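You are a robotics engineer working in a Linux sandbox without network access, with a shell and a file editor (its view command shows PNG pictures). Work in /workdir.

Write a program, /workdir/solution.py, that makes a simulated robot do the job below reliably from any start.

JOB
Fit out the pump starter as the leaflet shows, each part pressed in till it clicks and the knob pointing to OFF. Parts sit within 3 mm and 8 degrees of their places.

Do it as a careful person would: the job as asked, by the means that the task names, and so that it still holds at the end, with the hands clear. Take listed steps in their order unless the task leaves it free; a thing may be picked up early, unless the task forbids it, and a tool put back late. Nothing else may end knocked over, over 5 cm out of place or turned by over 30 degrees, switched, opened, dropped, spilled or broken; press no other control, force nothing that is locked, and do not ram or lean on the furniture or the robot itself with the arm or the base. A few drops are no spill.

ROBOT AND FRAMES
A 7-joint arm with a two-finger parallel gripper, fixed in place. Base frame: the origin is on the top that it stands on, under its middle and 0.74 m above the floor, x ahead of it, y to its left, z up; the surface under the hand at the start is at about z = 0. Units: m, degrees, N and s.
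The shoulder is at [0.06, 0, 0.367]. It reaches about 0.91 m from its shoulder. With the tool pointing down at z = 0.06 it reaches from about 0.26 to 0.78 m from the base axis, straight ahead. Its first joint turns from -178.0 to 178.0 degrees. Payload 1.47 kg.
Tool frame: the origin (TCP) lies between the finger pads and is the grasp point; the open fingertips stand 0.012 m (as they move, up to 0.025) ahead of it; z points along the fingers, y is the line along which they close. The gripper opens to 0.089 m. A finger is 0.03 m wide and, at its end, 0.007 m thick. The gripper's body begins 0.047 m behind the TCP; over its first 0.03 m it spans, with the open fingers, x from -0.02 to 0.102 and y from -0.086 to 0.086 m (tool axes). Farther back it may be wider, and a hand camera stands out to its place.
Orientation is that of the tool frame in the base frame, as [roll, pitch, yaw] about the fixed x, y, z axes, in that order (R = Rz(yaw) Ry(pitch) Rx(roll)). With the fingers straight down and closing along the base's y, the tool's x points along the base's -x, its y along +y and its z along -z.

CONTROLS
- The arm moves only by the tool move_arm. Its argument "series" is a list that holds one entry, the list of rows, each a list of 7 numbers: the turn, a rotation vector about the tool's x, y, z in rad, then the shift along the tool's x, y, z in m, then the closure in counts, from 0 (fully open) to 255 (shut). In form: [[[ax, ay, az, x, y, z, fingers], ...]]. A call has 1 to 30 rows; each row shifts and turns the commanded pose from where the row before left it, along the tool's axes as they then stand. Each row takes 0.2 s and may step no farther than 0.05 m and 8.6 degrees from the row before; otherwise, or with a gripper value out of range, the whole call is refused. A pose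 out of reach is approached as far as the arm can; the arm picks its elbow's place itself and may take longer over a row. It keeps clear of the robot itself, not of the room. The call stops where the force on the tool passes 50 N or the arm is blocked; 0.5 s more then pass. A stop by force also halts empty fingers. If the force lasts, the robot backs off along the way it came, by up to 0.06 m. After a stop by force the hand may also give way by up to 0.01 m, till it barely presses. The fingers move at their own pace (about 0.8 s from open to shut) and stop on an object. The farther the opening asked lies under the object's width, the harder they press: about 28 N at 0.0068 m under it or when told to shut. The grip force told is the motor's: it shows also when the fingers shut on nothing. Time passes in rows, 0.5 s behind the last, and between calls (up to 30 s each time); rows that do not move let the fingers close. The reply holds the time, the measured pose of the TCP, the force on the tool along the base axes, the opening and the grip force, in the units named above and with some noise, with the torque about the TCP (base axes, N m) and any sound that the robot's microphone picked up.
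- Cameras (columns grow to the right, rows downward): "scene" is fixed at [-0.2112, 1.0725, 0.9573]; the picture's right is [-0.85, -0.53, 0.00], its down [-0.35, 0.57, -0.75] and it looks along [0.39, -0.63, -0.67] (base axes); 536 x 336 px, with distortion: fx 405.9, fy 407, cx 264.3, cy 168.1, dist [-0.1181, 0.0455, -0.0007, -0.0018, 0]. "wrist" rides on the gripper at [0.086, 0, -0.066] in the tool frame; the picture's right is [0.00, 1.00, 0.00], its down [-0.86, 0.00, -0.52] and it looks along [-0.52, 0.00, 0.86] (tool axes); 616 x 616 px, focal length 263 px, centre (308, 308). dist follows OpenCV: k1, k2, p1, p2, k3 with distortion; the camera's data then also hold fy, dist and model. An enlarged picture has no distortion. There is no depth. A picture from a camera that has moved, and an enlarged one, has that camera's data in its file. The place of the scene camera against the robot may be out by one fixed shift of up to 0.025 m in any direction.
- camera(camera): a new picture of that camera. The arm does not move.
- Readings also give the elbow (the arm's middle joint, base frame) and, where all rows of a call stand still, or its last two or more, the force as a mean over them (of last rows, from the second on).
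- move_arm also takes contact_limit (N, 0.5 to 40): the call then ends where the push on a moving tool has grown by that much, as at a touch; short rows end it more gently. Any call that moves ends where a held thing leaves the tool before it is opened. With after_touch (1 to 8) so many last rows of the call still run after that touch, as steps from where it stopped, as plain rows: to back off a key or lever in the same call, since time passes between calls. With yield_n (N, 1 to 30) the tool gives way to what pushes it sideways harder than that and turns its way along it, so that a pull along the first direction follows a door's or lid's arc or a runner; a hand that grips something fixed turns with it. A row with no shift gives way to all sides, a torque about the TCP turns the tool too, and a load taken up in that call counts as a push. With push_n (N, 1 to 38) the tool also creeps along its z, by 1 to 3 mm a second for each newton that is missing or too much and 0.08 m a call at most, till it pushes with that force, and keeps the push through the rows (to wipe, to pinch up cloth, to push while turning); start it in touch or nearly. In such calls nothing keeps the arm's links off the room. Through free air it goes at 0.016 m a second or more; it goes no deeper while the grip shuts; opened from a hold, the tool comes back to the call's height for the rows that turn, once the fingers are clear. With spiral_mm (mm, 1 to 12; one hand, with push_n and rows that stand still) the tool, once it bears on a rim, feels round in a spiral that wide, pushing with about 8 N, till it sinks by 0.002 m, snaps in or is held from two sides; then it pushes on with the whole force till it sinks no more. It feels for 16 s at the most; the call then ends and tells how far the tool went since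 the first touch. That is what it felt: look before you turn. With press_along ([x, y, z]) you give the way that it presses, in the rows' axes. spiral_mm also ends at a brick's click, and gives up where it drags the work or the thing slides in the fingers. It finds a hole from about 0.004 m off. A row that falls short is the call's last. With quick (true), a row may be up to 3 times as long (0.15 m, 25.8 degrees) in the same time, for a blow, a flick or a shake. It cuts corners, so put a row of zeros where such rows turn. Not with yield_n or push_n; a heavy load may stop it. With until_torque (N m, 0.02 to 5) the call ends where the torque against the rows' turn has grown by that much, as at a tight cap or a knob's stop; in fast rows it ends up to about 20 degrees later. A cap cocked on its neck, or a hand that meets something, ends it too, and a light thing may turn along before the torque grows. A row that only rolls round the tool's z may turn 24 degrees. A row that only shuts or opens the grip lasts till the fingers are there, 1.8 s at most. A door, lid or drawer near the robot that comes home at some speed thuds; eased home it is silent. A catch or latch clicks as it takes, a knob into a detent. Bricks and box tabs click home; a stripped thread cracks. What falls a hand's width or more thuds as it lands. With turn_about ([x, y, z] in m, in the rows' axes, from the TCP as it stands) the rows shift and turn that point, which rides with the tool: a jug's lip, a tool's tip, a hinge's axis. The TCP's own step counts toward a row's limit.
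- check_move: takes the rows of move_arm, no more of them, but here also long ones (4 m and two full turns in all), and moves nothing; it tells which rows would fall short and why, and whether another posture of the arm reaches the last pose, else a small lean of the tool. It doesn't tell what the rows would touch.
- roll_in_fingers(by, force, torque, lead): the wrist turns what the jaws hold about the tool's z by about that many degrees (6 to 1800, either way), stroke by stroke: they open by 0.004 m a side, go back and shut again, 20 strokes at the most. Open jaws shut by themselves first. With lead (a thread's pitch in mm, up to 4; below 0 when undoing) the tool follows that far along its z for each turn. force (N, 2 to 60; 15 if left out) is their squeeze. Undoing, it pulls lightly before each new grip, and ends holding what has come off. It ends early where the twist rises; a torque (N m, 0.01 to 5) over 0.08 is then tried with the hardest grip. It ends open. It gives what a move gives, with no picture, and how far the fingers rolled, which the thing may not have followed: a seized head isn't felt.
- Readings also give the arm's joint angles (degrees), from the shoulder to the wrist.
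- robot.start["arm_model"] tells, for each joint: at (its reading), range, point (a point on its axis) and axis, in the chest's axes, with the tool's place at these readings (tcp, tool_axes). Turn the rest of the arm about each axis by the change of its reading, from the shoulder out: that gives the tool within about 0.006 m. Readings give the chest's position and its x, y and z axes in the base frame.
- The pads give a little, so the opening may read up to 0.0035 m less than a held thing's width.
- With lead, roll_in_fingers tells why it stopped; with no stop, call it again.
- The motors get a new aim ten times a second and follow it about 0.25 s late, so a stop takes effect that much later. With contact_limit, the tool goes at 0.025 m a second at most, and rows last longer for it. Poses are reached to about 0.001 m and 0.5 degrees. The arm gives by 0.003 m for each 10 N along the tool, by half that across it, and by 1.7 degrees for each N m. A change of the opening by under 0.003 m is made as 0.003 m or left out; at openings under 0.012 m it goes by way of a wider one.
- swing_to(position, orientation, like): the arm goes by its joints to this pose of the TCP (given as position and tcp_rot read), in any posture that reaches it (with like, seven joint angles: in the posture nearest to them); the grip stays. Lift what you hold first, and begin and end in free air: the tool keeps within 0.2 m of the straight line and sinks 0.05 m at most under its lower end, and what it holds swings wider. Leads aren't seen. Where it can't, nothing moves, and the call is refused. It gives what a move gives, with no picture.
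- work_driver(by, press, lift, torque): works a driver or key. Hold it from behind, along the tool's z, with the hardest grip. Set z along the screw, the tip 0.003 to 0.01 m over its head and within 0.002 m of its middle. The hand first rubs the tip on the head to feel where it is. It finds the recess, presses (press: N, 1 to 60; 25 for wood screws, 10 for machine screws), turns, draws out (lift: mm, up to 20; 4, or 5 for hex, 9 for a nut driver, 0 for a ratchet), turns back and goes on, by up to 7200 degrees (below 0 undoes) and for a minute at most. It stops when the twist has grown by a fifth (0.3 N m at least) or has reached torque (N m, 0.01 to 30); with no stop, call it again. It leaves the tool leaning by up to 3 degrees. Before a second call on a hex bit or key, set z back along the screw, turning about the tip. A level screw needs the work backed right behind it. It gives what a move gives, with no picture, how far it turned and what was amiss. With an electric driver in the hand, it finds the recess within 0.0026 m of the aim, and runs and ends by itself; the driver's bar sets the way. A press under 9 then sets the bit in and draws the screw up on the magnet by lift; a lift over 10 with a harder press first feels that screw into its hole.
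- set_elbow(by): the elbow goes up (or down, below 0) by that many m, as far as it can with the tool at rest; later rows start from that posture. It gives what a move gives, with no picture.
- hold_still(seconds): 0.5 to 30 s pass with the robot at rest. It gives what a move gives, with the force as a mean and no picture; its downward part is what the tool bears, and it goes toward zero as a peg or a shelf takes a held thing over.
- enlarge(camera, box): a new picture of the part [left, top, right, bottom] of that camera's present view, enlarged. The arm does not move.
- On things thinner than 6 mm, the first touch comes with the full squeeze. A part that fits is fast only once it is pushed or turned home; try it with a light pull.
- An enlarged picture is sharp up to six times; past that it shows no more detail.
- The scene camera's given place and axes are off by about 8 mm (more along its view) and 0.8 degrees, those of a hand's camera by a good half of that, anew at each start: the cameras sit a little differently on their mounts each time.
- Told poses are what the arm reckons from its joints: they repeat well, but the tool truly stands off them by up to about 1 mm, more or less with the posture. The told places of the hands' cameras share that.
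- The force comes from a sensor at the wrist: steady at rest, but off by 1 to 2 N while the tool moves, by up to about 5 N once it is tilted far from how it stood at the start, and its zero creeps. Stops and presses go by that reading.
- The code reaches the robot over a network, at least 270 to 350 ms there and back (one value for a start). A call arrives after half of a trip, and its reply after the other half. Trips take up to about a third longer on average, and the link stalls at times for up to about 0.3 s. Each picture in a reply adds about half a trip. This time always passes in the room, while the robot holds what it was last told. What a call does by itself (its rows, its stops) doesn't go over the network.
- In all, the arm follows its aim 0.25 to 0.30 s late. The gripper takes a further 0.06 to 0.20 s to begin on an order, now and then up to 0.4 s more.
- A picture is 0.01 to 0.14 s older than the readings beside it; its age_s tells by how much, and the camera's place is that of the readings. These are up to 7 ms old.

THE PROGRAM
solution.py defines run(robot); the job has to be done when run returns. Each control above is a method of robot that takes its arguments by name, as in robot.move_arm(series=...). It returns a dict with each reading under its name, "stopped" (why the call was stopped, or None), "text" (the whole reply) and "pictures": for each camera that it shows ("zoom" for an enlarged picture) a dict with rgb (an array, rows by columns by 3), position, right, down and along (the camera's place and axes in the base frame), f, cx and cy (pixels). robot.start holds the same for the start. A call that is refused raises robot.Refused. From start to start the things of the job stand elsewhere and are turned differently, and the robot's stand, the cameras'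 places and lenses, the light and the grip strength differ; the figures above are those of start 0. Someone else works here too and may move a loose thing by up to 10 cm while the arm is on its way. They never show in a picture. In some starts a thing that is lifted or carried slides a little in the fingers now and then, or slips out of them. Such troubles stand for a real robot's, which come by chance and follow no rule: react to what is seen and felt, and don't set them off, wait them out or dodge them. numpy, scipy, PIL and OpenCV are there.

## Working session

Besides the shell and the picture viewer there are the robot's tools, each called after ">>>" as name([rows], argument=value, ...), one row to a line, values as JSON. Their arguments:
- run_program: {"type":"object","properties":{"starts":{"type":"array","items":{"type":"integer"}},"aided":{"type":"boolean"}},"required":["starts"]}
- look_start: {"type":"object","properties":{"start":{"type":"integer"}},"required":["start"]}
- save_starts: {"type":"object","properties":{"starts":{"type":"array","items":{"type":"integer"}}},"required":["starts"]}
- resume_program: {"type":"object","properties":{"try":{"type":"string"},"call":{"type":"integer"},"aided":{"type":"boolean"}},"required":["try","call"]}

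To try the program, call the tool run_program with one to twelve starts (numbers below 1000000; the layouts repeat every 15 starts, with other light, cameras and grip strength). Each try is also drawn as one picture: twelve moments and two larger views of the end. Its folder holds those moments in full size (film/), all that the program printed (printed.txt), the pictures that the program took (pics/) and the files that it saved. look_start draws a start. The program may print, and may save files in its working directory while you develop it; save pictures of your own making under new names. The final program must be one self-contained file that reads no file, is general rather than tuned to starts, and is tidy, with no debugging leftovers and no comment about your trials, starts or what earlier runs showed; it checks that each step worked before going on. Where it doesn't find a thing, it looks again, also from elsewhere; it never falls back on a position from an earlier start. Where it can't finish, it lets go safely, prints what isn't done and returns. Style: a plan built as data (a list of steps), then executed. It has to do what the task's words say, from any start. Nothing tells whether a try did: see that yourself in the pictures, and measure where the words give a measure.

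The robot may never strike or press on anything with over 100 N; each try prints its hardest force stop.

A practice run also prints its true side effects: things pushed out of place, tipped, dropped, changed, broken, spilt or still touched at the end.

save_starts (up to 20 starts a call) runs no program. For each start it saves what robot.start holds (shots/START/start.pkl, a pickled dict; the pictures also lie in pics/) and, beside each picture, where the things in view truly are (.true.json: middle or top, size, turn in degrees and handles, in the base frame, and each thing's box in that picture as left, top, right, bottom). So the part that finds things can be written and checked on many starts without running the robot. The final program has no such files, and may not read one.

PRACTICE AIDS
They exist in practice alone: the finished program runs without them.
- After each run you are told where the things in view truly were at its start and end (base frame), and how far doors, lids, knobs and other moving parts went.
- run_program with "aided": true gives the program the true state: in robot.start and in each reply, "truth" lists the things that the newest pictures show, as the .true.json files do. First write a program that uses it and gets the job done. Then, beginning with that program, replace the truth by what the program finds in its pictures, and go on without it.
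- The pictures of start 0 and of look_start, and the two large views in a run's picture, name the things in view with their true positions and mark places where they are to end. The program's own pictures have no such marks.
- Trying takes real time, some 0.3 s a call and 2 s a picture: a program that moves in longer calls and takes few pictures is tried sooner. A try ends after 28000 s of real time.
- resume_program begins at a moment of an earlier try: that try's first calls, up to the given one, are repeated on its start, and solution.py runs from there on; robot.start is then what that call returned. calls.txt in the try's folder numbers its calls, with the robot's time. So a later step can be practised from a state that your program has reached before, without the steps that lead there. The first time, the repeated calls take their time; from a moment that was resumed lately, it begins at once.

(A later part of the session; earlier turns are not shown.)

```bash
cd /workdir; cat src/e_find.py
```

```text
# ---------------------------------------------------------------------------------------------
# Finding things by their colours, which are judged against the bench's own
# ---------------------------------------------------------------------------------------------

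ON_BENCH = spread([6, 6, 0.7], [0.7, 0.7, 12])
PAINT_WEIGHTS = {"gold": 2.0, "red": 2.0}
UNSEEN = 0.7  # what a point that is out of view counts for


def ramp(value, low, high):
    return np.clip((value - low) / (high - low), 0, 1)


def log_colour(rgb):
    return np.log(rgb.astype(np.float32) + 8)


def bench_colour(rgb, guess=None):
    """The bench's colour in a picture: near the guess, or else the warmest widespread tint."""
    light = log_colour(cv2.blur(rgb, (3, 3))[::2, ::2]).reshape(-1, 3)
    light = light[(light.mean(1) > math.log(70)) & (light.max(1) < math.log(258))]
    if len(light) < 50:
        return guess
    tint = light - light.mean(1, keepdims=True)
    if guess is None:
        order = np.argsort(tint[:, 0] - tint[:, 2])
        guess = np.median(light[order[int(0.7 * len(order)):int(0.95 * len(order))]], 0)
    colour = guess
    for _ in range(2):
        near = np.linalg.norm(tint - (colour - colour.mean()), axis=1) < 0.05
        if near.mean() < 0.04:
            break
        colour = np.median(light[near], 0)
    return colour


def paint_maps(rgb, bench):
    """For each paint, how much each pixel looks like it (0 to 1)."""
    light = log_colour(rgb) - bench.astype(np.float32)
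    rg, gb = light[..., 0] - light[..., 1], light[..., 1] - light[..., 2]
    warmth, bright = rg + gb, light.mean(-1)
    dull = ramp(np.abs(rg - gb), 0.26, 0.16) * ramp(warmth, -0.65, -0.5)
    grey = dull * ramp(warmth, -0.09, -0.17)
    valid = rgb.any(-1)
    maps = {
        "red": ramp(rg, 0.2, 0.35) * ramp(rg - 1.6 * gb, 0, 0.15),
        "orange": ramp(warmth, 0.13, 0.25) * ramp(rg - 0.2 * gb, -0.03, 0.04) * ramp(rg - 1.6 * gb, 0.15, 0),
        "yellow": ramp(gb, 0.17, 0.3) * ramp(rg - 0.2 * gb, 0.05, -0.03) * ramp(rg, -0.35, -0.22),
        "gold": ramp(gb, 0.12, 0.25) * ramp(rg - 0.45 * gb, 0.05, -0.03) * ramp(rg, -0.35, -0.2),
        "green": ramp(gb - rg, 0.18, 0.34) * ramp(rg, -0.17, -0.28),
        "blue": ramp(gb, -0.22, -0.35) * ramp(warmth, -0.5, -0.65),
        "grey": grey,
        "white": np.maximum(grey * ramp(bright, -0.3, -0.05),
                            dull * ramp(bright - 2 * warmth, 0.4, 0.55) * ramp(bright, 0.1, 0.2)),
        "black": np.maximum(grey * ramp(bright, 0.05, -0.2),
                            dull * ramp(bright + 4 * warmth, -0.9, -1.3) * ramp(bright, -0.4, -0.7)),
        "bench": ramp(np.abs(warmth), 0.17, 0.1) * ramp(np.abs(rg - gb), 0.2, 0.12) * ramp(bright, -1.3, -0.9)
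        * ramp(bright, 0.42, 0.3),
    }
    return {name: (m * valid).astype(np.float32) for name, m in maps.items()}


class Grid:
    """A level raster over the arm's reach; rows run along y, columns along x."""
    CORNER, SIZE = np.array([-0.3, -0.85]), np.array([1.35, 1.7])

    def __init__(self, pitch):
        self.pitch = pitch
        self.shape = tuple((self.SIZE[::-1] / pitch).astype(int))
        self.xy = np.moveaxis(np.indices(self.shape)[::-1], 0, -1) * pitch + self.CORNER

    def cells(self, xy):
        index = np.round((np.asarray(xy)[..., :2] - self.CORNER) / self.pitch).astype(int)
        return np.clip(index[..., 1], 0, self.shape[0] - 1), np.clip(index[..., 0], 0, self.shape[1] - 1)

    def rectify(self, view, z, hidden=()):
        """The view as if all it shows lay at height z; black where it shows nothing of that level."""
        rgb = np.maximum(view.rgb, 1) * (view.silhouettes([*view.screens, *hidden]) == 0)[..., None]
        points = np.dstack([self.xy, np.full(self.shape, z)])
        pixels = view.project(points).astype(np.float32)
        steep = view.eye[2] - z > 0.42 * np.linalg.norm(points - view.eye, axis=2)
        whole = cv2.remap(rgb.any(2).astype(np.float32), pixels, None, cv2.INTER_LINEAR) > 0.99
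        return cv2.remap(rgb, pixels, None, cv2.INTER_LINEAR) * (steep & whole)[..., None]


def best_placement(maps, grid, pattern, headings):
    """Where a pattern of (map, weight, points in mm) matches the maps best: (score, pose)."""
    rows, columns = np.nonzero(sum(maps[name] for name, _, _ in pattern) > 0)
    if not len(rows):
        return 0.0, np.eye(4)
    window = np.s_[rows.min():rows.max() + 1, columns.min():columns.max() + 1]
    height, width = grid.xy[window].shape[:2]
    pad = int(max(np.linalg.norm(points, axis=1).max() for _, _, points in pattern) * MM / grid.pitch) + 2
    padded = {name: np.pad(maps[name][window], pad) for name, _, _ in pattern}
    best = (-np.inf, None)
    for a in headings:
        rot, total = turn(Z, a), np.zeros((height, width), np.float32)
        for name, weight, points in pattern:
            for dx, dy in np.round(np.array(points) @ rot[:2, :2].T * MM / grid.pitch).astype(int) + pad:
                cv2.scaleAdd(padded[name][dy:dy + height, dx:dx + width], weight / len(points), total, total)
        if total.max() > best[0]:
            cell = np.unravel_index(total.argmax(), total.shape)
            best = (float(total.max()), pose([*grid.xy[window][cell], 0], rot))
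    return best


def ring_points(size, count):
    corners = rectangle(size, 0)[:, :2]
    return np.vstack([np.linspace(a, b, count, endpoint=False) for a, b in zip(corners, np.roll(corners, -1, 0))])


def spot_starter(view, bench):
    """The starter's rough pose, from the pattern of its sockets."""
    grid = Grid(3 * MM)
    maps = paint_maps(grid.rectify(view, 0.02), bench)
    maps.update({rim: cv2.dilate(maps[rim], np.ones((3, 3))) for rim in LINKS_AT})
    maps = {name: cv2.GaussianBlur(m, (0, 0), 1) for name, m in maps.items()}
    pattern = [(paint, 0.2, [np.add(at, d) for d in ((-7, 0), (7, 0), (0, -13), (0, 13))])
               for paint, at in LINKS_AT.items()]
    pattern += [("green", 0.15, ring_points((20, 16), 1) + TRIP_AT),
                ("black", 0.15, [np.add(at, (0, d)) for at, _, _ in CUPS.values() for d in (-14, 14)] + FUSES_AT),
                ("grey", 0.1, ring_points((200, 120), 3))]
    return best_placement(maps, grid, pattern, range(0, 360, 4))


def spot_cover(view, bench, hidden):
    """The cover's rough pose, from its grey frame and handle and its two labels."""
    grid = Grid(2.5 * MM)
    rgb = grid.rectify(view, 0.063, hidden)
    maps = paint_maps(rgb, bench)
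    light = log_colour(rgb).mean(2)
    spots = cv2.morphologyEx(light, cv2.MORPH_TOPHAT, np.ones((9, 9))) * (maps["white"] > 0.3)
    maps["label"] = cv2.dilate(ramp(spots, 0.1, 0.3), np.ones((3, 3)))
    maps["frame"] = cv2.dilate(maps["grey"], np.ones((2, 2)))
    maps = {name: cv2.GaussianBlur(maps[name], (0, 0), 0.8) for name in ("label", "frame", "bench")}
    pattern = [("frame", 0.5, ring_points((234, 144), 6)), ("bench", 0.25, ring_points((256, 166), 4)),
               ("label", 0.25, [np.add(at, (d, 0)) for _, at in (OFF_LABEL, ON_LABEL) for d in (-6, 6)])]
    return best_placement(maps, grid, pattern, range(0, 360, 3))


def spot_leaflet(view, bench, starter):
    """The leaflet's pose behind the starter: its paper begins along a line on the bench."""
    maps = paint_maps(view.rgb, bench)
    seen = view.silhouettes(view.screens) == 0
    paper, wood = (cv2.blur(np.where(seen, maps[name], np.float32(UNSEEN)), (3, 3)) for name in ("white", "bench"))
    foot = np.linspace(-0.2, 0.2, 15)
    inside = [(x, 0.006, 0) for x in foot] + [(x, y, 0) for x in (-0.204, 0.204) for y in (0.03, 0.06, 0.09)]
    outside = [(x, y, 0) for x in (-0.22, 0.22) for y in (0, 0.02, 0.04)]
    inside = np.array(inside) @ LEAFLET_SLOPE.T
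    outside = np.vstack([np.array(outside) @ LEAFLET_SLOPE.T, [(x, -0.008, 0) for x in foot]])
    offsets = np.array([(x, y, 0) for x in np.arange(-0.25, 0.25, 0.005) for y in np.arange(0.08, 0.36, 0.004)])
    places = carry(starter, offsets)
    best = (-np.inf, None)
    for a in np.arange(-30, 30.1, 1.5):
        rot = starter[:3, :3] @ turn(Z, a)
        score = sum(cv2.remap(m, view.project(places[:, None] + points @ rot.T).astype(np.float32), None,
                              cv2.INTER_LINEAR, borderValue=UNSEEN).mean(1) / 2
                    for m, points in ((paper, inside), (wood, outside)))
        if score.max() > best[0]:
            best = (float(score.max()), pose(places[score.argmax()], rot))
    return best


def backdrop(leaflet):
    """The leaflet and the wall behind it, which need not be quite square to it."""
    return [(LEAFLET, leaflet @ pose(rot=LEAFLET_SLOPE))] + [
        (WALL, leaflet @ pose([0, WALL_BEHIND_LEAFLET, 0], turn(Z, a))) for a in (-6, 6)]


def patches_of(kind, maps, grid):
    """The places of the patches of colour that could be a part of this kind, likeliest first."""
    mask = (maps[kind.paint] > 0.5).astype(np.uint8)
    if kind.paint in ("black", "white"):
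        mask = cv2.morphologyEx(mask, cv2.MORPH_CLOSE, np.ones((3, 3)))
        mask = cv2.morphologyEx(mask, cv2.MORPH_OPEN, np.ones((5, 5)))
    _, _, stats, middles = cv2.connectedComponentsWithStats(mask)
    areas = stats[:, cv2.CC_STAT_AREA] * (grid.pitch / MM) ** 2
    lengths = stats[:, 2:4].max(1) * grid.pitch
    good = [k for k in range(1, len(areas))
            if kind.patch[0] < areas[k] < kind.patch[1] and lengths[k] < 3.2 * kind.shape.radius]
    good.sort(key=lambda k: abs(math.log(areas[k] ** 2 / kind.patch[0] / kind.patch[1])))
    return [np.r_[middles[k] * grid.pitch + grid.CORNER, 0.015] for k in good]


def changes(view, earlier, point, half_width):
    """A crop of a view, and how much each of its pixels differs from an earlier view from that place."""
    crop, before = (v.cropped(point, half_width, 1 / MM) for v in (view, earlier))
    shift = log_colour(crop.rgb) - log_colour(before.rgb)
    shift -= np.median(shift, (0, 1))
    light = shift.mean(2, keepdims=True)
    amount = 0.5 * np.abs(light[..., 0]) + 2 * np.linalg.norm(shift - light, axis=2)
    changed = cv2.morphologyEx(ramp(amount, 0.08, 0.2), cv2.MORPH_OPEN, np.ones((3, 3)))
    return crop, cv2.morphologyEx(changed, cv2.MORPH_CLOSE, np.ones((5, 5))) * before.rgb.any(2) * crop.rgb.any(2)


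class PaintMatch:
    """Compares drawings of a shape with the colours round a place, at a pixel to the millimetre.

    The shape stands out against the bench or, given an earlier view, against what that showed.
    """

    def __init__(self, view, shape, point, bench, earlier=None):
        half_width = shape.radius * 1.15 + 0.02
        self.shape, self.crop = shape, view.cropped(point, half_width, 1 / MM)
        maps = paint_maps(self.crop.rgb, bench if earlier else bench_colour(self.crop.rgb, bench))
        self.seen = self.crop.rgb.any(2) & (self.crop.silhouettes(() if earlier else view.screens) == 0)
        self.paints = sorted({s.paint for s in shape.solids})
        self.evidence = []
        for paint in self.paints:
            like = np.maximum(maps[paint], 0.5 * maps["grey"]) if len(self.paints) == 1 else maps[paint]
            weight = 1 if len(self.paints) == 1 or paint == shape.solids[0].paint else PAINT_WEIGHTS.get(paint, 1)
            if earlier:
                evidence = changes(view, earlier, point, half_width)[1] * (like * weight + 0.6) - 0.5
            else:
                evidence = like * (weight + 0.5) - 0.5 - 0.3 * maps["bench"]
            self.evidence.append((evidence * self.seen).astype(np.float32))

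    def draw(self, frame):
        """The pieces are stacked along the shape's z, so they are painted from the far end."""
        eye = carry(inverse(frame), self.crop.eye)[2]
        labels = np.zeros(self.seen.shape, np.uint8)
        for solid in sorted(self.shape.solids, key=lambda s: -np.abs(eye - np.clip(
                eye, s.corners[:, 2].min(), s.corners[:, 2].max()))):
            self.crop.fill(labels, solid, frame, self.paints.index(solid.paint) + 1)
        return labels

    def score(self, frame):
        """The area (mm^2) that agrees less the area that does not, and its share of the drawing."""
        labels = self.draw(frame)
        total = sum(float(e[labels == k + 1].sum()) for k, e in enumerate(self.evidence))
        return total, total / max(((labels > 0) & self.seen).sum(), 1)

    def slide(self, frame):
        """The best score that level shifts of this pose get, and the shifted pose."""
        labels = self.draw(frame)
        x, y, w, h = cv2.boundingRect(labels)
        if not w:
            return -np.inf, frame
        scores = sum(cv2.matchTemplate(e, (labels[y:y + h, x:x + w] == k + 1).astype(np.float32), cv2.TM_CCORR)
                     for k, e in enumerate(self.evidence))
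        _, best, _, corner = cv2.minMaxLoc(scores)
        middle = carry(frame, self.shape.middle)
        moved = self.crop.on_level(self.crop.project(middle) + np.subtract(corner, (x, y)), middle[2])
        return best, shifted(frame, moved - middle)


def resting(shape, rot, xy, level=0.0):
    """The pose in which the shape, turned so, lies on a level with its middle over xy."""
    return pose([*(xy[:2] - (rot @ shape.middle)[:2]), level - (shape.corners @ rot.T)[:, 2].min()], rot)


def afloat(shape, frame):
    """The pose, raised if it has the shape sunk into the bench."""
    return raised(frame, max(-shape.lowest(frame), 0))


def strokes_on(view, frame, rows, normals):
    """How much of a patch of a thing's skin shows, and how much of that is crossed by strokes."""
    world = carry(frame, rows)
    pixels = view.project(world)
    tones = cv2.remap(view.tones, pixels.astype(np.float32), None, cv2.INTER_LINEAR)
    sight = carry(inverse(frame), view.eye) - rows
    shown = ramp((sight * normals).sum(2) / np.linalg.norm(sight, axis=2), 0.3, 1) * view.holds(pixels)
    shown = (shown * ~view.screened(world.reshape(-1, 3)).reshape(shown.shape))[:, 1:-1]
    strokes = ramp(np.linalg.norm(tones[:, 2:] - tones[:, :-2], axis=2), 0.06, 0.2)
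    return np.array([shown.mean(), (shown * strokes).mean()])


def head_up(kind, views, frame):
    """How sure the views make it that a capacitor's pose is not end for end (below 0: it is).

    Its upper half is lettered, its top is plain, and its foot has a ring of contact.
    """
    radius, height = kind.shape.high[0], kind.shape.high[2]
    out = circle(2, 0, sides=120)[:, None]
    side = radius * out + np.multiply.outer(np.arange(0.08 * height, 0.47 * height, 0.4 * MM), Z)
    end = out * np.arange(0.4 * radius, 0.84 * radius, 0.4 * MM)[:, None]
    sure = 0
    for view in views:
        for sign, guess in ((1, frame), (-1, end_for_end(kind, frame))):
            sure += sign * (strokes_on(view, guess, end, -Z) @ [-0.1, 1] - 4 * strokes_on(view, guess, side, out)[1])
    return sure


def end_for_end(kind, frame):
    return frame @ pose([0, 0, kind.shape.high[2]], turn(Y, 180))


def righted(kind, views, fit, doubt=0.0):
    """The Fit the right way round. A can looks much the same end for end, and the knob at any spin, too."""
    ends = fit.frame, end_for_end(kind, fit.frame)
    if kind.lettered and head_up(kind, views, fit.frame) < -doubt:
        return replace(fit, frame=ends[1])
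    if kind.spins and fit.agreement > 0.3:
        guesses = [end @ pose(rot=turn(Z, a)) for end in ends for a in range(0, 360, 6)]
        fits = [fit_edges(kind.shape, g, views, spread(1, [1, 1, 10]), (2, 1), axes=g[:3, :3]) for g in guesses]
        return max([fit, *fits], key=lambda f: f.agreement + 0.05 * (f is fit))
    return fit


def find_part(kind, view, near, bench, level=0.0, leeway=ON_BENCH):
    """The pose of a part that rests near a place: its Fit and the share of colour that agrees."""
    match = PaintMatch(view, kind.shape, near, bench)
    tried = []
    for rest in kind.rests:
        symmetric = kind.shape.round or (len(kind.alike) > 1 and abs(rest[2, 2]) > 0.9)
        headings = [0] if kind.shape.round and abs(rest[2, 2]) > 0.9 else range(0, 180 if symmetric else 360, 10)
        tried += [match.slide(resting(kind.shape, turn(Z, a) @ rest, near, level)) for a in headings]
    tried.sort(key=lambda t: -t[0])
    starts = []
    for score, frame in tried:
        if len(starts) < 5 and score > 0.6 * tried[0][0] and all(gap_between(frame, f)[1] > 25 for f in starts):
            starts.append(frame)
    best = (-np.inf, None, 0.0)
    for frame in starts:
        fit = fit_edges(kind.shape, frame, [view], leeway, (3, 1.5, 0.8))
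        area, share = match.score(fit.frame)
        merit = area * (0.5 + fit.agreement)
        if merit > best[0]:
            best = (merit, fit, share)
    _, fit, share = best
    return fit and righted(kind, [view], fit), share


def spot_changes(views, earlier, starter, bench):
    """The middles of what has newly come to lie on the starter, the plainest first."""
    marks = np.mgrid[-0.17:0.17:0.004, -0.125:0.125:0.004, 0.006:0.12:0.004]
    points, votes = carry(starter, np.moveaxis(marks, 0, -1).reshape(len(marks[0]), -1, 3)), []
    for view, before in zip(views, earlier):
        crop, changed = changes(view, before, starter[:3, 3] + 0.03 * Z, 0.2)
        changed = cv2.GaussianBlur(changed * (1 - paint_maps(crop.rgb, bench)["bench"]), (0, 0), 6)
        votes.append(cv2.remap(changed, crop.project(points).astype(np.float32), None, cv2.INTER_LINEAR))
    score, middles = (np.mean(votes, 0) + np.min(votes, 0)) / 2, []
    while score.max() > 0.25 and len(middles) < 3:
        near = np.linalg.norm(points - points[np.unravel_index(score.argmax(), score.shape)], axis=2) < 0.045
        middles.append(points[near & (score > 0.7 * score.max())].mean(0))
        score[near] = 0
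    return middles


def find_tumbled(kind, views, earlier, middle, bench):
    """A part that lies any way up round that point, from several views: its Fit and share of colour."""
    shape = kind.shape
    matches = [PaintMatch(view, shape, middle, bench, before) for view, before in itertools.zip_longest(views, earlier)]

    def posed(x):
        return pose(x[:3], turn_by(x[3:])) @ pose(-shape.middle)

    def rated(x):
        return sum(match.score(posed(x))[0] for match in matches), x

    turns = Rotation.from_quat(RANDOM.normal(size=(200 if shape.round else 900, 4))).as_rotvec()
    guesses = [rated(np.r_[middle, rotvec]) for rotvec in turns]
    for keep, shift, swing in ((30, 3, 12), (15, 2, 8), (8, 1.5, 5)):
        guesses = sorted(guesses, key=lambda guess: -guess[0])[:keep]
        for _ in range(25):
            guesses = [max(guess, rated(guess[1] + RANDOM.normal(0, 0.6 * spread(shift, swing))), key=lambda g: g[0])
                       for guess in guesses]
    fits = [fit_edges(shape, posed(x), views, spread(5, 15), (3, 2, 1.2, 0.7)) for _, x in guesses]
    fit = max(fits, key=lambda f: sum(match.score(f.frame)[0] for match in matches) * f.agreement)
    if shape.round:
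        fit.frame = fit.frame @ pose(rot=turn(Z, heading(fit.frame[2, :3]) - 90))
    fit = righted(kind, views, fit)
    return fit, np.mean([match.score(fit.frame)[1] for match in matches])


def bar_map(view, bench):
    """For each pixel: the edge there as a vector of its doubled angle, and how clearly it is not bare bench."""
    dx, dy = (cv2.Sobel(view.tones, -1, *order, scale=0.25) for order in ((1, 0), (0, 1)))
    power = (dx ** 2 + dy ** 2).sum(2) + 1e-9
    weight = ramp(np.sqrt(power), 0.03, 0.09) / power
    tinted = (1 - paint_maps(view.rgb, bench)["bench"]) * (1 - 0.5 * view.silhouettes(view.screens))
    return np.dstack([weight * (dy ** 2 - dx ** 2).sum(2), -2 * weight * (dx * dy).sum(2), tinted]).astype(np.float32)


def find_tilted_cover(views, near, bench):
    """The Fit of a cover that rests aslant on something, from the bars of its frame in several views."""
    bars = np.vstack([block((236, 146), (2, 61)).edges, [[[-0.034, 0, 0.08], [0.034, 0, 0.08]]] * 2])
    maps = [bar_map(view, bench) for view in views]

    def posed(x):
        """x holds the place, the height of the lowest corner, and the turns."""
        rots = Rotation.from_euler("xyz", x[:, 3:]).as_matrix()
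        drop = (rots[:, 2] @ COVER.corners.T).min(1)
        return rots, np.c_[x[:, :2], np.abs(x[:, 2]) - drop] - rots[..., 2] * [0.06, 0.06, 0]

    def rate(x, blurred):
        rots, places = posed(x)
        ends = (bars.reshape(-1, 3) @ rots.transpose(0, 2, 1) + places[:, None]).reshape(len(x), -1, 2, 3)
        total = 0
        for view, evidence in zip(views, blurred):
            a, b = np.moveaxis(view.project(ends), 2, 0)
            angle = 2 * np.arctan2((b - a)[..., 1], (b - a)[..., 0])
            pixels = np.linspace(a, b, 9, axis=2, dtype=np.float32)[:, :, 1:-1].reshape(len(x), -1, 2)
            seen = cv2.remap(evidence, pixels, None, cv2.INTER_LINEAR).reshape(*angle.shape, -1, 3).mean(2)
            total += (seen[..., 0] * np.cos(angle) + seen[..., 1] * np.sin(angle) + 0.2 * seen[..., 2]).mean(1)
        return total

    x = RANDOM.normal([*near[:2], 0, 0, 0, 0], spread([60, 60, 20], [12, 12, 180]), (15000, 6))
    for keep, blur in ((600, 10), (150, 5), (30, 2.5)):
        blurred = [cv2.GaussianBlur(m, (0, 0), blur * MM * view.scale_at(near)) for m, view in zip(maps, views)]
        x = x[np.argsort(-rate(x, blurred))[:keep]]
        for _ in range(60):
            tried = x + RANDOM.normal(0, blur * spread(0.5, 0.25), x.shape)
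            x = np.where((rate(tried, blurred) > rate(x, blurred))[:, None], tried, x)
    rots, places = posed(x[np.argsort(-rate(x, blurred))[:3]])
    fits = [fit_edges(COVER, pose(place, rot), views, spread(8, 4), (4, 2, 1)) for rot, place in zip(rots, places)]
    for shake in (0, 2, 2, 2, 1, 0):
        best = max(fits, key=lambda fit: fit.agreement).frame
        guesses = [nudged(best @ pose(rot=half), RANDOM.normal(0, spread(shake, shake)))
                   for half in HALF_TURNS * (1 + shake)]
        fits += [fit_edges(COVER, guess, views, spread(8, 4), (3, 1.5, 0.8)) for guess in guesses]
    return max(fits, key=lambda fit: fit.agreement)
```

```bash
cd /workdir; cat src/f_arm.py; sed -n 1,230p src/g_room.py
```

```text
# ---------------------------------------------------------------------------------------------
# The arm's geometry
# ---------------------------------------------------------------------------------------------

DOWN = np.diag([-1.0, 1, -1])
SHOULDER = np.array([0.06, 0, 0.367])
OPENINGS = np.array([0, 8.1, 16, 26, 36.7, 46.8, 67.5, 88.8]) * MM
CLOSURES = [255, 230, 210, 180, 150, 120, 60, 0]
TIP_LEADS = np.array([24.6, 25, 25.2, 25.1, 24.5, 23.4, 19.2, 12]) * MM
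PAD_HALF, PAD_LENGTH = 15 * MM, 42 * MM


def tip_lead(opening):
    """How far the fingertips stand ahead of the TCP."""
    return float(np.interp(opening, OPENINGS, TIP_LEADS))


def finger_shape(opening):
    side, tip = opening / MM / 2, tip_lead(opening) / MM
    sections = ((tip, 0, 7), (tip - 22, 0, 11), (tip - 42, 0, 18), (tip - 60, 0, 22))
    return Shape([Solid([(x, s * (side + y), z) for z, *ys in sections for y in ys for x in (-15, 15)])
                  for s in (-1, 1)] + [block((44, 2 * side + 90), (-70, tip - 56))])


def hand_balls(opening):
    """Balls (x, y, z, radius) that fill the hand, in the tool's frame; the fingers come first."""
    side, tip = opening / MM / 2, tip_lead(opening) / MM
    balls = [(x * (15 - r), s * (side + r), tip - back, r)
             for back, r, across in ((2.5, 3.5, 5), (9, 4, 4), (17, 5, 3), (27, 6, 3), (38, 8, 2))
             for x in np.linspace(-1, 1, across) for s in (-1, 1)]
    swing = math.asin((side - 9) / 55) + math.radians(27)
    finger, pivot = np.array([side + 10, tip - 53, 14]), np.array([35, -91, 12])
    knuckle = pivot + [45 * math.sin(swing), 45 * math.cos(swing), 0]
    linkage = (finger, (finger + knuckle) / 2, knuckle, (knuckle + pivot) / 2)
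    balls += [(0, s * y, z, r) for s in (-1, 1) for y, z, r in linkage]
    balls += [(0, y, -68, 23) for y in (-32, 0, 32)] + [(0, y, -97, 32) for y in (-24, 24)]
    balls += [(0, y, -128, 38) for y in (-16, 16)] + [(-38, y, z, 20) for y in (-14, 14) for z in (-100, -120)]
    balls += [(86, 0, -66, 21), (68, 0, -88, 10), (52, 0, -104, 10), (0, 0, -165, 52), (0, 0, -205, 48)]
    return np.array(balls) * MM


FINGER_BALLS = 34


class Chain:
    """Forward and inverse kinematics, for many postures at a time."""

    def __init__(self, start):
        model, chest = start["arm_model"], np.array(start["chest position"])
        self.zero = np.radians(model["at"])
        self.points = np.array(model["point"]) + chest
        self.axes = np.array([unit(np.array(a)) for a in model["axis"]])
        self.tool = reply_pose(start)
        low, high = (np.array(model["range"]) + [4, -4]).T
        self.low = np.radians(np.maximum(low, [-180, -60, -70, 12, -180, -180, -180]))
        self.high = np.radians(np.minimum(high, [180, 180, 70, 180, 180, 180, 180]))
        self.skews = np.array([np.cross(np.eye(3), a) for a in self.axes])

    def forward(self, q):
        """Tool poses, and each joint's point and axis."""
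        n = len(q)
        rot, place = np.tile(np.eye(3), (n, 1, 1)), np.zeros((n, 3))
        points, axes = np.empty((n, 7, 3)), np.empty((n, 7, 3))
        for j, skew in enumerate(self.skews):
            points[:, j], axes[:, j] = rot @ self.points[j] + place, rot @ self.axes[j]
            a = (q[:, j] - self.zero[j])[:, None, None]
            rot = rot @ (np.eye(3) + np.sin(a) * skew + (1 - np.cos(a)) * (skew @ skew))
            place = points[:, j] - rot @ self.points[j]
        tools = np.tile(np.eye(4), (n, 1, 1))
        tools[:, :3, :3], tools[:, :3, 3] = rot @ self.tool[:3, :3], rot @ self.tool[:3, 3] + place
        return tools, points, axes

    def seeds(self, goals):
        """Elbow-up postures near the goals, with the last joint turned to suit."""
        wrist = goals[:, :3, 3] - 0.2 * goals[:, :3, 2] - SHOULDER
        far = np.hypot(wrist[:, 0], wrist[:, 1])
        q = np.zeros((len(goals), 7))
        q[:, 0] = np.arctan2(wrist[:, 1], wrist[:, 0])
        q[:, 1] = np.interp(far, [0.2, 0.5, 0.7], [0.1, 0.6, 1.2])
        q[:, 3] = np.interp(far, [0.2, 0.5, 0.7], [2.5, 1.8, 0.9])
        q[:, 5] = np.pi - q[:, 1] - q[:, 3]
        tools = self.forward(q)[0]
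        rest = tools[:, :3, :3].transpose(0, 2, 1) @ goals[:, :3, :3]
        q[:, 6] = np.arctan2(rest[:, 1, 0] - rest[:, 0, 1], rest[:, 0, 0] + rest[:, 1, 1])
        return q

    def solve(self, goals, q=None, rounds=40):
        """Postures for the goals, with the elbow kept up, and whether each reaches its goal."""
        goals = np.asarray(goals)
        q = np.clip(self.seeds(goals) if q is None else np.broadcast_to(q, (len(goals), 7)), self.low, self.high)
        for k in range(rounds + 1):
            tools, points, axes = self.forward(q)
            twist = Rotation.from_matrix(goals[:, :3, :3] @ tools[:, :3, :3].transpose(0, 2, 1)).as_rotvec()
            miss = np.c_[goals[:, :3, 3] - tools[:, :3, 3], 0.25 * twist]
            if k == rounds:
                return q, np.linalg.norm(miss, axis=1) < 0.7 * MM
            slopes = np.concatenate([np.cross(axes, tools[:, None, :3, 3] - points), 0.25 * axes], 2)
            wish = np.zeros_like(q)
            if k < rounds - 8:
                wish[:, 2], wish[:, 4] = -0.4 * q[:, 2], -0.05 * q[:, 4]
            for _ in range(2):
                rest = miss - (wish[:, None] @ slopes)[:, 0]
                normal = slopes.transpose(0, 2, 1) @ slopes + 2e-4 * np.eye(6)
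                step = wish + (slopes @ np.linalg.solve(normal, rest[..., None]))[..., 0]
                slopes = slopes * np.where(step > 0, q < self.high, q > self.low)[..., None]
            step *= 0.35 / np.maximum(np.abs(step).max(1, keepdims=True), 0.35)
            q = np.clip(q + step, self.low, self.high)

    def arm_balls(self, q):
        """Balls along the forearm and the wrist."""
        tools, points, _ = self.forward(q)
        elbow, wrist, last = points[:, 3], points[:, 5], points[:, 6]
        parts = [(elbow + t * (wrist - elbow), 0.075) for t in (0, 0.25, 0.5, 0.75, 1)]
        parts += [(last - 0.097 * tools[:, :3, 2], 0.058)]
        return np.stack([np.c_[p, np.full(len(q), r)] for p, r in parts], 1)


def reply_pose(reply):
    return pose(reply["position"], Rotation.from_euler("xyz", reply["tcp_rot"], degrees=True).as_matrix())


def tool_axes(closing, lean, up=Z):
    """The tool closing along a level axis; a lean above 0 (degrees) raises the camera."""
    return turn(closing, lean) @ np.column_stack([np.cross(closing, -up), closing, -up])


# ---------------------------------------------------------------------------------------------
# Keeping clear of things
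# ---------------------------------------------------------------------------------------------

class Setback(Exception):
    """Something did not go as planned; the step may be tried again."""


class Chart:
    """Which cells of the bench were last seen bare, and which held something unknown."""
    CLUTTER_HEIGHT = 0.06

    def __init__(self):
        self.grid = Grid(4 * MM)
        self.bare, self.taken = np.zeros(self.grid.shape, bool), np.zeros(self.grid.shape, bool)
        self.to_clutter = np.ones(self.grid.shape)

    def update(self, view, bench, things):
        rgb = self.grid.rectify(view, 0, things)
        seen = ndimage.binary_erosion(rgb.any(2), iterations=2)
        bare = paint_maps(rgb, bench)["bench"] > 0.25
        steep = np.linalg.norm(self.grid.xy - view.eye[:2], axis=2) < 0.7 * view.eye[2]
        taken = seen & ndimage.binary_opening(~bare, np.ones((2, 2))) & (steep | ~self.bare)
        self.bare, self.taken = (self.bare | seen & bare) & ~taken, (self.taken & ~(seen & bare)) | taken
        self.measure()

    def explain(self, shape, frame):
        """What was charted round a thing that is now known is that thing."""
        middle = carry(frame, shape.middle)
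        self.taken &= np.linalg.norm(self.grid.xy - middle[:2], axis=2) > 1.6 * shape.radius
        self.measure()

    def measure(self):
        if self.taken.any():
            self.to_clutter = ndimage.distance_transform_edt(~self.taken) * self.grid.pitch


class Room:
    """The bench, its clutter, and a box or a cylinder round each solid of the known things."""
    SIGHT = 0.2

    def __init__(self, things, chart):
        self.things, self.chart = things, chart

    def distance(self, points):
        """How far each point keeps from the things and the clutter."""
        over = np.maximum(points[:, 2] - Chart.CLUTTER_HEIGHT, 0)
        gap = np.hypot(self.chart.to_clutter[self.chart.grid.cells(points)], over)
        for shape, frame in self.things:
            local = carry(inverse(frame), points)
            near = np.flatnonzero(((local > shape.low - self.SIGHT) & (local < shape.high + self.SIGHT)).all(1))
            for solid in shape.solids if len(near) else ():
                low, high = solid.corners.min(0), solid.corners.max(0)
                out = np.abs(local[near] - (low + high) / 2) - (high - low) / 2
                rounding = (high - low)[0] / 2 * solid.turned
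                side = np.hypot(*np.maximum(out[:, :2] + rounding, 0).T) - rounding
                gap[near] = np.minimum(gap[near], np.hypot(np.maximum(side, 0), np.maximum(out[:, 2], 0)))
        return gap

    def clearance(self, balls):
        """How far each ball (x, y, z, radius) keeps from everything, the bench included."""
        gap = self.distance(balls[..., :3].reshape(-1, 3)).reshape(balls.shape[:-1])
        return np.minimum(gap, balls[..., 2] + MM) - balls[..., 3]


def placed(balls, tools):
    """Balls that ride with the tool, at each of these poses."""
    centres = balls[:, :3] @ tools[:, :3, :3].transpose(0, 2, 1) + tools[:, None, :3, 3]
    return np.concatenate([centres, np.broadcast_to(balls[:, 3:], (*centres.shape[:2], 1))], 2)


def load_balls(shape, frame):
    """Balls on the walls and the top of the box round a thing that has this pose."""
    pitch = max(shape.radius / 4.5, 0.012)
    marks = [np.linspace(a, b, int((b - a) / pitch) + 2) for a, b in zip(shape.low + pitch / 4, shape.high - pitch / 4)]
    points = np.array(list(itertools.product(*marks)))
    points = points[((points == points.max(0)) | (points == points.min(0)) & [True, True, False]).any(1)]
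    return np.c_[carry(frame, points), np.full(len(points), pitch / 3)]


@dataclass
class Reach:
    """A way of bringing the tool down to a pose, from a hover above it."""
    tool: np.ndarray
    hover: np.ndarray
    posture: np.ndarray
    opening: float
    cost: float


TUCKED = [(-35, 0, 125, 0, 80), (-10, 0, 110, 0, 80)]  # joints two to six with the hand high and close in


def shortest_path(lengths):
    """The nodes on the way from node 0 to node 1, if there is one; a length of 0 means no link."""
    before = csgraph.dijkstra(lengths, indices=0, return_predecessors=True)[1]
    path = [1] if before[1] >= 0 else []
    while path and path[0]:
        path.insert(0, before[path[0]])
    return path


class Navigator:
    """Finds postures, approaches and routes in a room."""

    def __init__(self, chain, room):
        self.chain, self.room = chain, room

    def strain(self, q):
        """A cost for postures near a joint's end or with the elbow swung aside."""
        spare = np.degrees(np.minimum(q - self.chain.low, self.chain.high - q))
        return (ramp(spare, 28, 0) ** 2).sum(1) + np.abs(q[:, 2])

    def reaches(self, tools, opening, rise, slack=2 * MM, loads=None, slants=(0, 0.5, 1)):
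        """For each tool pose its best Reach, or None.

        The fingers may come within slack of things. loads are the balls of what is held at each pose.
        """
        tools = np.array(tools)
        best = [None] * len(tools)
        hand = hand_balls(opening)
        least = np.where(np.arange(len(hand)) < FINGER_BALLS, slack, 6 * MM)
        q, reached = np.zeros((len(tools), 7)), (self.room.clearance(placed(hand, tools)) > least).all(1)
        if reached.any():
            q[reached], reached[reached.copy()] = self.chain.solve(tools[reached])
        for slant in slants:
            todo = [k for k in np.flatnonzero(reached) if best[k] is None]
            if not todo:
                break
            ways = (1 - slant) * Z - slant * tools[todo, :3, 2]
            stages = np.repeat(tools[todo][None], 5, 0)
            stages[..., :3, 3] += np.multiply.outer([0, 0.15, 0.4, 0.7, 1], ways * rise / ways[:, 2:].clip(0.6))
            q_hover, ok = self.chain.solve(stages[-1], q[todo], 16)
            spare = self.room.clearance(placed(hand, stages.reshape(-1, 4, 4))).reshape(5, len(todo), -1) - least
            if loads is not None:
                lifts = np.pad(stages[..., :3, 3] - tools[todo, :3, 3], ((0, 0), (0, 0), (0, 1)))
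                gaps = self.room.clearance(loads[todo] + lifts[:, :, None])
                ok &= (gaps[1:] >= np.minimum(gaps[0], 3 * MM) - 0.1 * MM).all((0, 2))
            arm = np.minimum(*[self.room.clearance(self.chain.arm_balls(p)).min(1) for p in (q[todo], q_hover)])
            ok &= (spare.min((0, 2)) > 0) & (arm > 0.01) & (np.abs(q_hover - q[todo]).max(1) < 0.7)
            cost = (0.5 * slant + (self.strain(q[todo]) + self.strain(q_hover)) / 2 + ramp(arm, 0.04, 0.01)
                    + ramp(spare[1:, :, :FINGER_BALLS].min((0, 2)), 4 * MM, 0) * 0.5
                    + ramp(spare[..., FINGER_BALLS:].min((0, 2)), 0.015, 0))
            for n in np.flatnonzero(ok):
                best[todo[n]] = Reach(tools[todo[n]], stages[-1, n], q_hover[n], opening, cost[n])
        return best

    def clearance(self, q, balls):
        """The least gap of the hand, its load and the arm, for each posture."""
        hand = self.room.clearance(placed(balls, self.chain.forward(q)[0])).min(1)
        return np.minimum(hand, self.room.clearance(self.chain.arm_balls(q)).min(1))

    def detours(self, q):
        """Postures that lead from this one up into free air."""
        tool = self.chain.forward(q[None])[0][0]
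        out = (tool[:3, 3] - SHOULDER) * [1, 1, 0]
        inward = -unit(out) * (np.linalg.norm(out) - 0.36)
        goals = [shifted(tool, z * Z + share * inward) for z, share in ((0.04, 0), (0.09, 0.15), (0.17, 0.4))]
        lifted, reached = self.chain.solve(goals, q, 24)
        return np.vstack([lifted[reached], *[np.r_[q[0] + q[2], np.radians(arm), q[6]] for arm in TUCKED]])

    def route(self, start, goal, balls):
        """Postures that lead to the goal, with each leg between them free; by a wide margin if that can be."""
        ends = np.array([start, goal])
        places, gaps = self.chain.forward(ends)[0][:, :3, 3], self.clearance(ends, balls)
        nodes = np.vstack([ends, np.vstack([self.detours(q) for q in ends]).clip(self.chain.low, self.chain.high)])

        def spare(q, margin):
            """The room to spare at each posture. Less is asked near an end that is cramped itself."""
            away = np.linalg.norm(self.chain.forward(q)[0][:, None, :3, 3] - places, axis=2)
            return self.clearance(q, balls) - np.minimum((gaps - 2 * MM + 0.1 * away).min(1), margin)

        @cache
        def spare_between(a, b, margin):
            count = int(np.abs(nodes[a] - nodes[b]).max() / 0.03) + 2
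            return spare(np.linspace(nodes[a], nodes[b], count), margin).min()

        for more, margin, least in ((0, 0.045, 0), (90, 0.045, 0), (0, 0.02, 0), (0, 0.016, -0.01)):
            scattered = RANDOM.choice(nodes, more) + RANDOM.normal(0, [0.25, 0.2, 0.05, 0.2, 0.2, 0.3, 0.5], (more, 7))
            nodes = np.vstack([nodes, scattered.clip(self.chain.low, self.chain.high)])
            usable = spare(nodes, margin) > least
            lengths = (np.abs(nodes[:, None] - nodes).max(2) + 0.1) * np.outer(usable, usable)
            while path := shortest_path(lengths):
                blocked = next((leg for leg in zip(path, path[1:]) if spare_between(*leg, margin) <= least), None)
                if not blocked:
                    return nodes[path[1:]]
                lengths[blocked] = lengths[blocked[::-1]] = 0
        raise Setback("there is no free way for the arm")

    def viewpoints(self, camera, target, distance, balls):
        """Free tool poses from which the hand camera sees the target: (pose, posture, cost)."""
        sight = turn(Y, -10) @ Z
        leans = (-35, -15, 10, 30, 50, 65)
        rots = np.array([tool_axes(turn(Z, a) @ Y, lean) for a in range(0, 360, 20) for lean in leans])
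        tools = np.array([pose(target - rot @ (distance * sight + camera[:3, 3]), rot) for rot in rots])
        q, ok = self.chain.solve(tools)
        ok &= self.clearance(q, balls) > 0.035
        cost = self.strain(q) + np.abs(np.resize(leans, len(q)) - 10) / 25
        return [(tools[k], q[k], cost[k]) for k in np.flatnonzero(ok)]


# ---------------------------------------------------------------------------------------------
# Choosing grips and moves
# ---------------------------------------------------------------------------------------------

@dataclass
class Grip:
    """A way of taking a part; hold is the part's pose in the tool's frame once the jaws are shut."""
    source: np.ndarray
    hold: np.ndarray
    width: float
    pick: Reach
    cost: float


@dataclass
class Move:
    """A grip, and the pose in which the part is to be left."""
    grip: Grip
    target: np.ndarray
    place: Reach
    cost: float
    to_seat: bool = False


def pad_cover(points, width):
    """The share of such points, given in the tool's frame, that the pads cover."""
    tip, x, z = tip_lead(width), points[..., 0], points[..., 2]
    depth = np.minimum(PAD_HALF - np.abs(x), np.minimum(tip - z, z - tip + PAD_LENGTH))
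    return ramp(depth, 0, 4 * MM).mean(-1) * (depth.max(-1) > 3 * MM)
```

```bash
cd /workdir; sed -n 231,470p src/g_room.py
```

```text
def best_hold(kind, pinch, rot, floors):
    """Where the pads bear best on a part when the tool is turned by rot in the part's frame.

    floors are (direction, height) pairs that the fingertips must stay above. Gives the part's
    pose in the tool's frame and the share of the part's face that is covered.
    """
    tip, middle = tip_lead(pinch.width), pinch.face.mean(0)
    places = np.array(list(itertools.product(np.arange(-16, 17), [0], np.arange(-10, 44, 0.5)))) * MM
    ok = places[:, 2] + ((kind.shape.corners - middle) @ rot)[:, 2].min() > -0.036
    for (up, height), side in itertools.product([*floors, *kind.floors], (-PAD_HALF, PAD_HALF)):
        ok &= (middle + ([side, 0, tip] - places) @ rot.T) @ up >= height
    if not ok.any():
        return np.eye(4), 0.0
    places = places[ok]
    cover = pad_cover(places[:, None] + (pinch.face - middle) @ rot, pinch.width)
    k = (cover - 12 * np.abs(places[:, 0]) - 3 * np.abs(places[:, 2] - tip + 0.015) - (cover == 0)).argmax()
    return pose(places[k] - rot.T @ middle, rot.T), cover[k]


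TIP_FLOOR = 2.3 * MM


def bench_floor(kind, up, lift=0.0):
    return up, (kind.shape.corners @ up).min() + TIP_FLOOR + lift


@dataclass
class Seating:
    """A hold with which a part can be put home, and the hand's way there."""
    hold: np.ndarray
    width: float
    place: Reach
    cost: float


@dataclass
class Planner:
    """Chooses the next move for a part, in a room that holds everything else."""
    navigator: Navigator
    posture: np.ndarray
    kind: Kind
    frame: np.ndarray
    seat: np.ndarray
    failed_grips: list
    known_seatings: list = field(default_factory=list)

    GAP, SEAT_GAP, RISE = 0.014, 0.008, 0.05
    LEAN_COSTS = {0: 0, 12: 0.1, 25: 0.4, 38: 0.9, -12: 0.4, -25: 1.2, -38: 2}  # a low camera judges depth badly
    SKEWS = ([(0, 0)], [(0, -15), (0, 15), (-12, 0), (12, 0)],  # degrees out of level, and round the upright
             [*itertools.product((-15, 15), (-15, 15)), (0, -28), (0, 28), (-24, 0), (24, 0)],
             [*itertools.product((-20, 20), (-28, 28)), (0, -38), (0, 38), (-40, 0), (40, 0)])

    @property
    def up(self):
        """The part's own direction that points upward."""
        return self.kind.nearest_up(self.frame[2, :3])

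    @property
    def upright(self):
        return self.up @ self.kind.up > 0.5

    def step_on(self):
        """To the seat if it stands upright, else stand it up."""
        return self.seat_move() if self.upright else self.bench_move(self.tipping_grips())

    def next_move(self):
        """A step on; failing that, a move to a roomier place."""
        return (self.step_on() or self.move_aside(self.is_handy) or (self.upright and self.seat_move(np.inf))
                or self.move_aside(lambda frame: True))

    def move_aside(self, is_handy):
        return self.bench_move([(grip, self.up) for grip in self.loose_grips()], is_handy)

    def is_handy(self, frame):
        """Whether the part, left in that pose, could be taken a step further."""
        return bool(replace(self, frame=frame).step_on())

    def picks(self, tools, width):
        loads = np.array([load_balls(self.kind.shape, self.frame)] * len(tools))
        rise = max(self.RISE, self.kind.headroom * MM)
        found = self.navigator.reaches(tools, width + self.GAP, rise, loads=loads)
        if not any(found):
            found = self.navigator.reaches(tools, width + self.SEAT_GAP, rise, MM, loads)
        return [None if reach is None or self.has_failed(reach.tool) else reach for reach in found]

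    def has_failed(self, tool):
        return any(np.less(gap_between(tool, failed), (0.012, 20)).all() for failed in self.failed_grips)

    def travel(self, pick, place):
        return 0.12 * np.abs(pick.posture - self.posture).max() + 0.2 * np.abs(place.posture - pick.posture).max()

    def seatings(self):
        """The holds that suit the seat, the best first; each is as deep as the socket allows."""
        kind, found = self.kind, self.known_seatings
        if found:
            return found
        for (pinch, closing), lean in itertools.product(kind.level_closings(kind.up), self.LEAN_COSTS):
            for higher in (0, 2, 4):
                floor = kind.up, (kind.tips + higher) * MM
                hold, cover = best_hold(kind, pinch, tool_axes(closing, lean, kind.up), [floor])
                tools = (self.seat @ inverse(hold))[None]
                if not cover or self.navigator.room.clearance(placed(hand_balls(pinch.width), tools)).min() < 0.8 * MM:
                    continue
                place, = self.navigator.reaches(tools, pinch.width + self.SEAT_GAP, (kind.travel + kind.headroom) * MM,
                                                0.2 * MM, slants=(0,))
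                if place:
                    cost = self.LEAN_COSTS[lean] + pinch.cost + higher / 20 + place.cost
                    found.append(Seating(hold, pinch.width, place, cost))
                    break
        found.sort(key=lambda s: s.cost)
        return found

    def seat_move(self, slack=1.3):
        """The best move to the seat, with a hold that costs at most slack more than the best of all."""
        kind, moves = self.kind, []
        sources = [f for f in (self.frame @ pose(rot=a) for a in kind.alike) if f[2, :3] @ kind.up > 0.9]
        for seating in self.seatings() if sources else ():
            if seating.cost > min([self.seatings()[0].cost + slack] + [m.cost - 0.1 for m in moves]):
                break
            picks = self.picks([source @ inverse(seating.hold) for source in sources], seating.width)
            moves += [Move(Grip(source, seating.hold, seating.width, pick, pick.cost), self.seat, seating.place,
                           seating.cost + pick.cost + self.travel(pick, seating.place), to_seat=True)
                      for source, pick in zip(sources, picks) if pick]
        return min(moves, key=lambda m: m.cost, default=None)

    def press_reach(self):
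        """How to set the fingertips on the top of a part that stands in its socket."""
        kind, up = self.kind, self.kind.up
        top = up * ((kind.shape.solids[0] if kind.straddle else kind.shape).corners @ up).max()
        closings = [X, -X] if kind.straddle else [turn(up, a) @ X for a in range(0, 360, 30)]
        for leans in ((0,), (-15, 15), (-30, 30)):
            tools = [self.seat @ pose(top, tool_axes(closing, lean, up))
                     @ pose([PAD_HALF * np.sign(lean), 0, -tip_lead(kind.straddle)])
                     for closing in closings for lean in leans]
            found = self.navigator.reaches(tools, kind.straddle, kind.travel * MM + 0.025, 0.2 * MM, slants=(0,))
            if any(found):
                return min(filter(None, found), key=lambda reach: reach.cost + self.travel(reach, reach))
        raise Setback("there is no room to press on it")

    def tipping_grips(self):
        """Ways of taking the part so that a quarter turn of the hand raises its top: (grip, new upward axis)."""
        kind, grips = self.kind, []
        for (pinch, closing), tip in itertools.product(kind.level_closings(self.up, tipping=True), (-90, 90)):
            new_up = turn(closing, -tip) @ self.up
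            if (new_up - self.up) @ kind.up < 0.5:
                continue
            floors = [bench_floor(kind, self.frame[2, :3]), bench_floor(kind, new_up)]
            holds = [best_hold(kind, pinch, tool_axes(closing, lean, self.up), floors)
                     for lean in range(-45, 71, 5) if -45 <= lean + tip <= 70]
            picks = self.picks([self.frame @ inverse(hold) for hold, _ in holds], pinch.width)
            grips += [(Grip(self.frame, hold, pinch.width, pick, pick.cost + 0.5 * (1 - cover)), new_up)
                      for (hold, cover), pick in zip(holds, picks) if pick and cover]
        return grips

    def loose_grips(self):
        """Ways of taking the part just to carry it. Jaws that come askew turn it as they shut."""
        kind, grips, plain = self.kind, [], {}
        leans = (-48, -36, -24, -12, 0, 12, 24, 36, 48, 60)
        lifts = np.array([0, 6] if kind.shape.lowest(self.frame) < 3 * MM else [0, 3, 6, 10, 15, 21]) * MM
        for (pinch, closing), lean, lift in itertools.product(kind.level_closings(self.up), leans, lifts):
            floor = bench_floor(kind, self.frame[2, :3], lift)
            hold, cover = best_hold(kind, pinch, tool_axes(closing, lean, self.up), [floor])
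            across = hold[:3, :3] @ np.cross(self.up, closing)
            plain.setdefault(pinch, []).extend(shifted(hold, across * s * MM) for s in (0, -9, 9) if cover)
        for skews in self.SKEWS:
            for pinch, skew in itertools.product(plain, skews):
                grips += self.skewed_grips(pinch, plain[pinch], *skew)
            if min((grip.cost for grip in grips), default=np.inf) < 2.2:
                break
        return grips

    def skewed_grips(self, pinch, holds, tilt, twist):
        """Grips with the jaws askew by so much. Past the part's diagonal they would turn it the wrong way."""
        middle, across = pinch.face.mean(0), np.cross(self.up, pinch.closing)
        less, rot, more = (turn(self.up, k * twist) @ turn(across, k * tilt) for k in (0.9, 1, 1.1))
        narrows = np.ptp(self.kind.shape.corners @ less @ pinch.closing) - np.ptp(
            self.kind.shape.corners @ more @ pinch.closing)
        skew, closing = pose(middle - rot @ middle, rot), rot @ pinch.closing
        span = np.ptp(pinch.face @ closing) + pinch.width * closing @ pinch.closing
        span = np.clip(span, pinch.width, pinch.width + 0.02)
        if narrows > 0.3 * MM or span + self.SEAT_GAP > OPENINGS[-1] or not holds:
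            return []
        tools = np.array([self.frame @ skew @ inverse(hold) for hold in holds])
        tips = placed(hand_balls(span + self.GAP)[:FINGER_BALLS], tools)
        tools[:, 2, 3] += np.maximum(TIP_FLOOR - MM - (tips[..., 2] - tips[..., 3]).min(1), 0)
        shut = [inverse(tool) @ self.frame @ skew for tool in tools]
        shut = [shifted(hold, -Y * carry(hold, middle)[1]) for hold in shut]
        covers = [pad_cover(carry(hold, pinch.face), pinch.width) for hold in shut]
        upset = 0.9 * self.kind.shape.radius * (abs(tilt) + abs(twist))
        return [Grip(self.frame, hold, pinch.width, pick,
                     pick.cost + upset + 1.5 * (1 - cover) + angle_between(tool[:3, 2], -Z) / 60)
                for tool, hold, cover, pick in zip(tools, shut, covers, self.picks(tools, span))
                if pick and cover > (0.2 if upset else 0.05)]

    def free_spots(self, elsewhere):
        """Bare places on the bench where the hand can come straight down, the handiest first."""
        room, shape = self.navigator.room, self.kind.shape
        grid, here = room.chart.grid, carry(self.frame, shape.middle)[:2]
        bare = room.chart.bare | (np.linalg.norm(grid.xy - here, axis=2) < 2.2 * shape.radius) & ~room.chart.taken
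        spots, edge = grid.xy[::4, ::4], ndimage.distance_transform_edt(bare)[::4, ::4] * grid.pitch
        out, away = (np.linalg.norm(spots - at, axis=2) for at in (SHOULDER[:2], here))
        good = (edge > shape.radius + 0.01) & (out > 0.26) & (out < 0.62) & (away >= 0.05 * elsewhere)
        spots, edge, away = spots[good], edge[good], away[good]
        low, middle, high = (room.distance(np.c_[spots, np.full(len(spots), z)]) for z in (0.005, 0.1, 0.2))
        edge, headroom = np.minimum(edge, low), np.minimum(middle, high) * (low > shape.radius)
        cost = (2 * away + np.linalg.norm(spots - self.seat[:2, 3], axis=1)
                + ramp(edge, shape.radius + 0.04, shape.radius) + ramp(headroom, 0.1, 0.085))
        chosen = []
        for k in np.argsort(cost):
            if len(chosen) < 12 and headroom[k] > 0.085 and all(np.linalg.norm(spots[k] - s) > 0.06 for s, _ in chosen):
                chosen.append((spots[k], cost[k]))
        return chosen

    def bench_move(self, grips, is_handy=None):
        """The best of these grips with a place on the bench; given a test, another place that passes it."""
        shape, moves = self.kind.shape, []
        spots = self.free_spots(elsewhere=bool(is_handy)) if grips else []
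        for grip, up in sorted(grips, key=lambda g: g[0].cost)[:8] if spots else ():
            if moves and grip.cost > min(m.cost for m in moves) - 0.5:
                break
            side = unit(np.cross(up, np.roll(up, 1)))
            level = np.array([np.cross(side, up), side, up])
            options = [(resting(shape, turn(Z, a) @ level, spot), extra)
                       for spot, extra in spots for a in range(0, 360, 30)]
            places = self.navigator.reaches([target @ inverse(grip.hold) for target, _ in options],
                                            grip.width + self.GAP, self.RISE, slants=(0,))
            moves += [Move(grip, target, place, grip.cost + extra + place.cost + self.travel(grip.pick, place))
                      for (target, extra), place in zip(options, places) if place]
        moves.sort(key=lambda m: m.cost)
        return next((m for m in moves[:100:5] if not is_handy or is_handy(m.target)), None)
```

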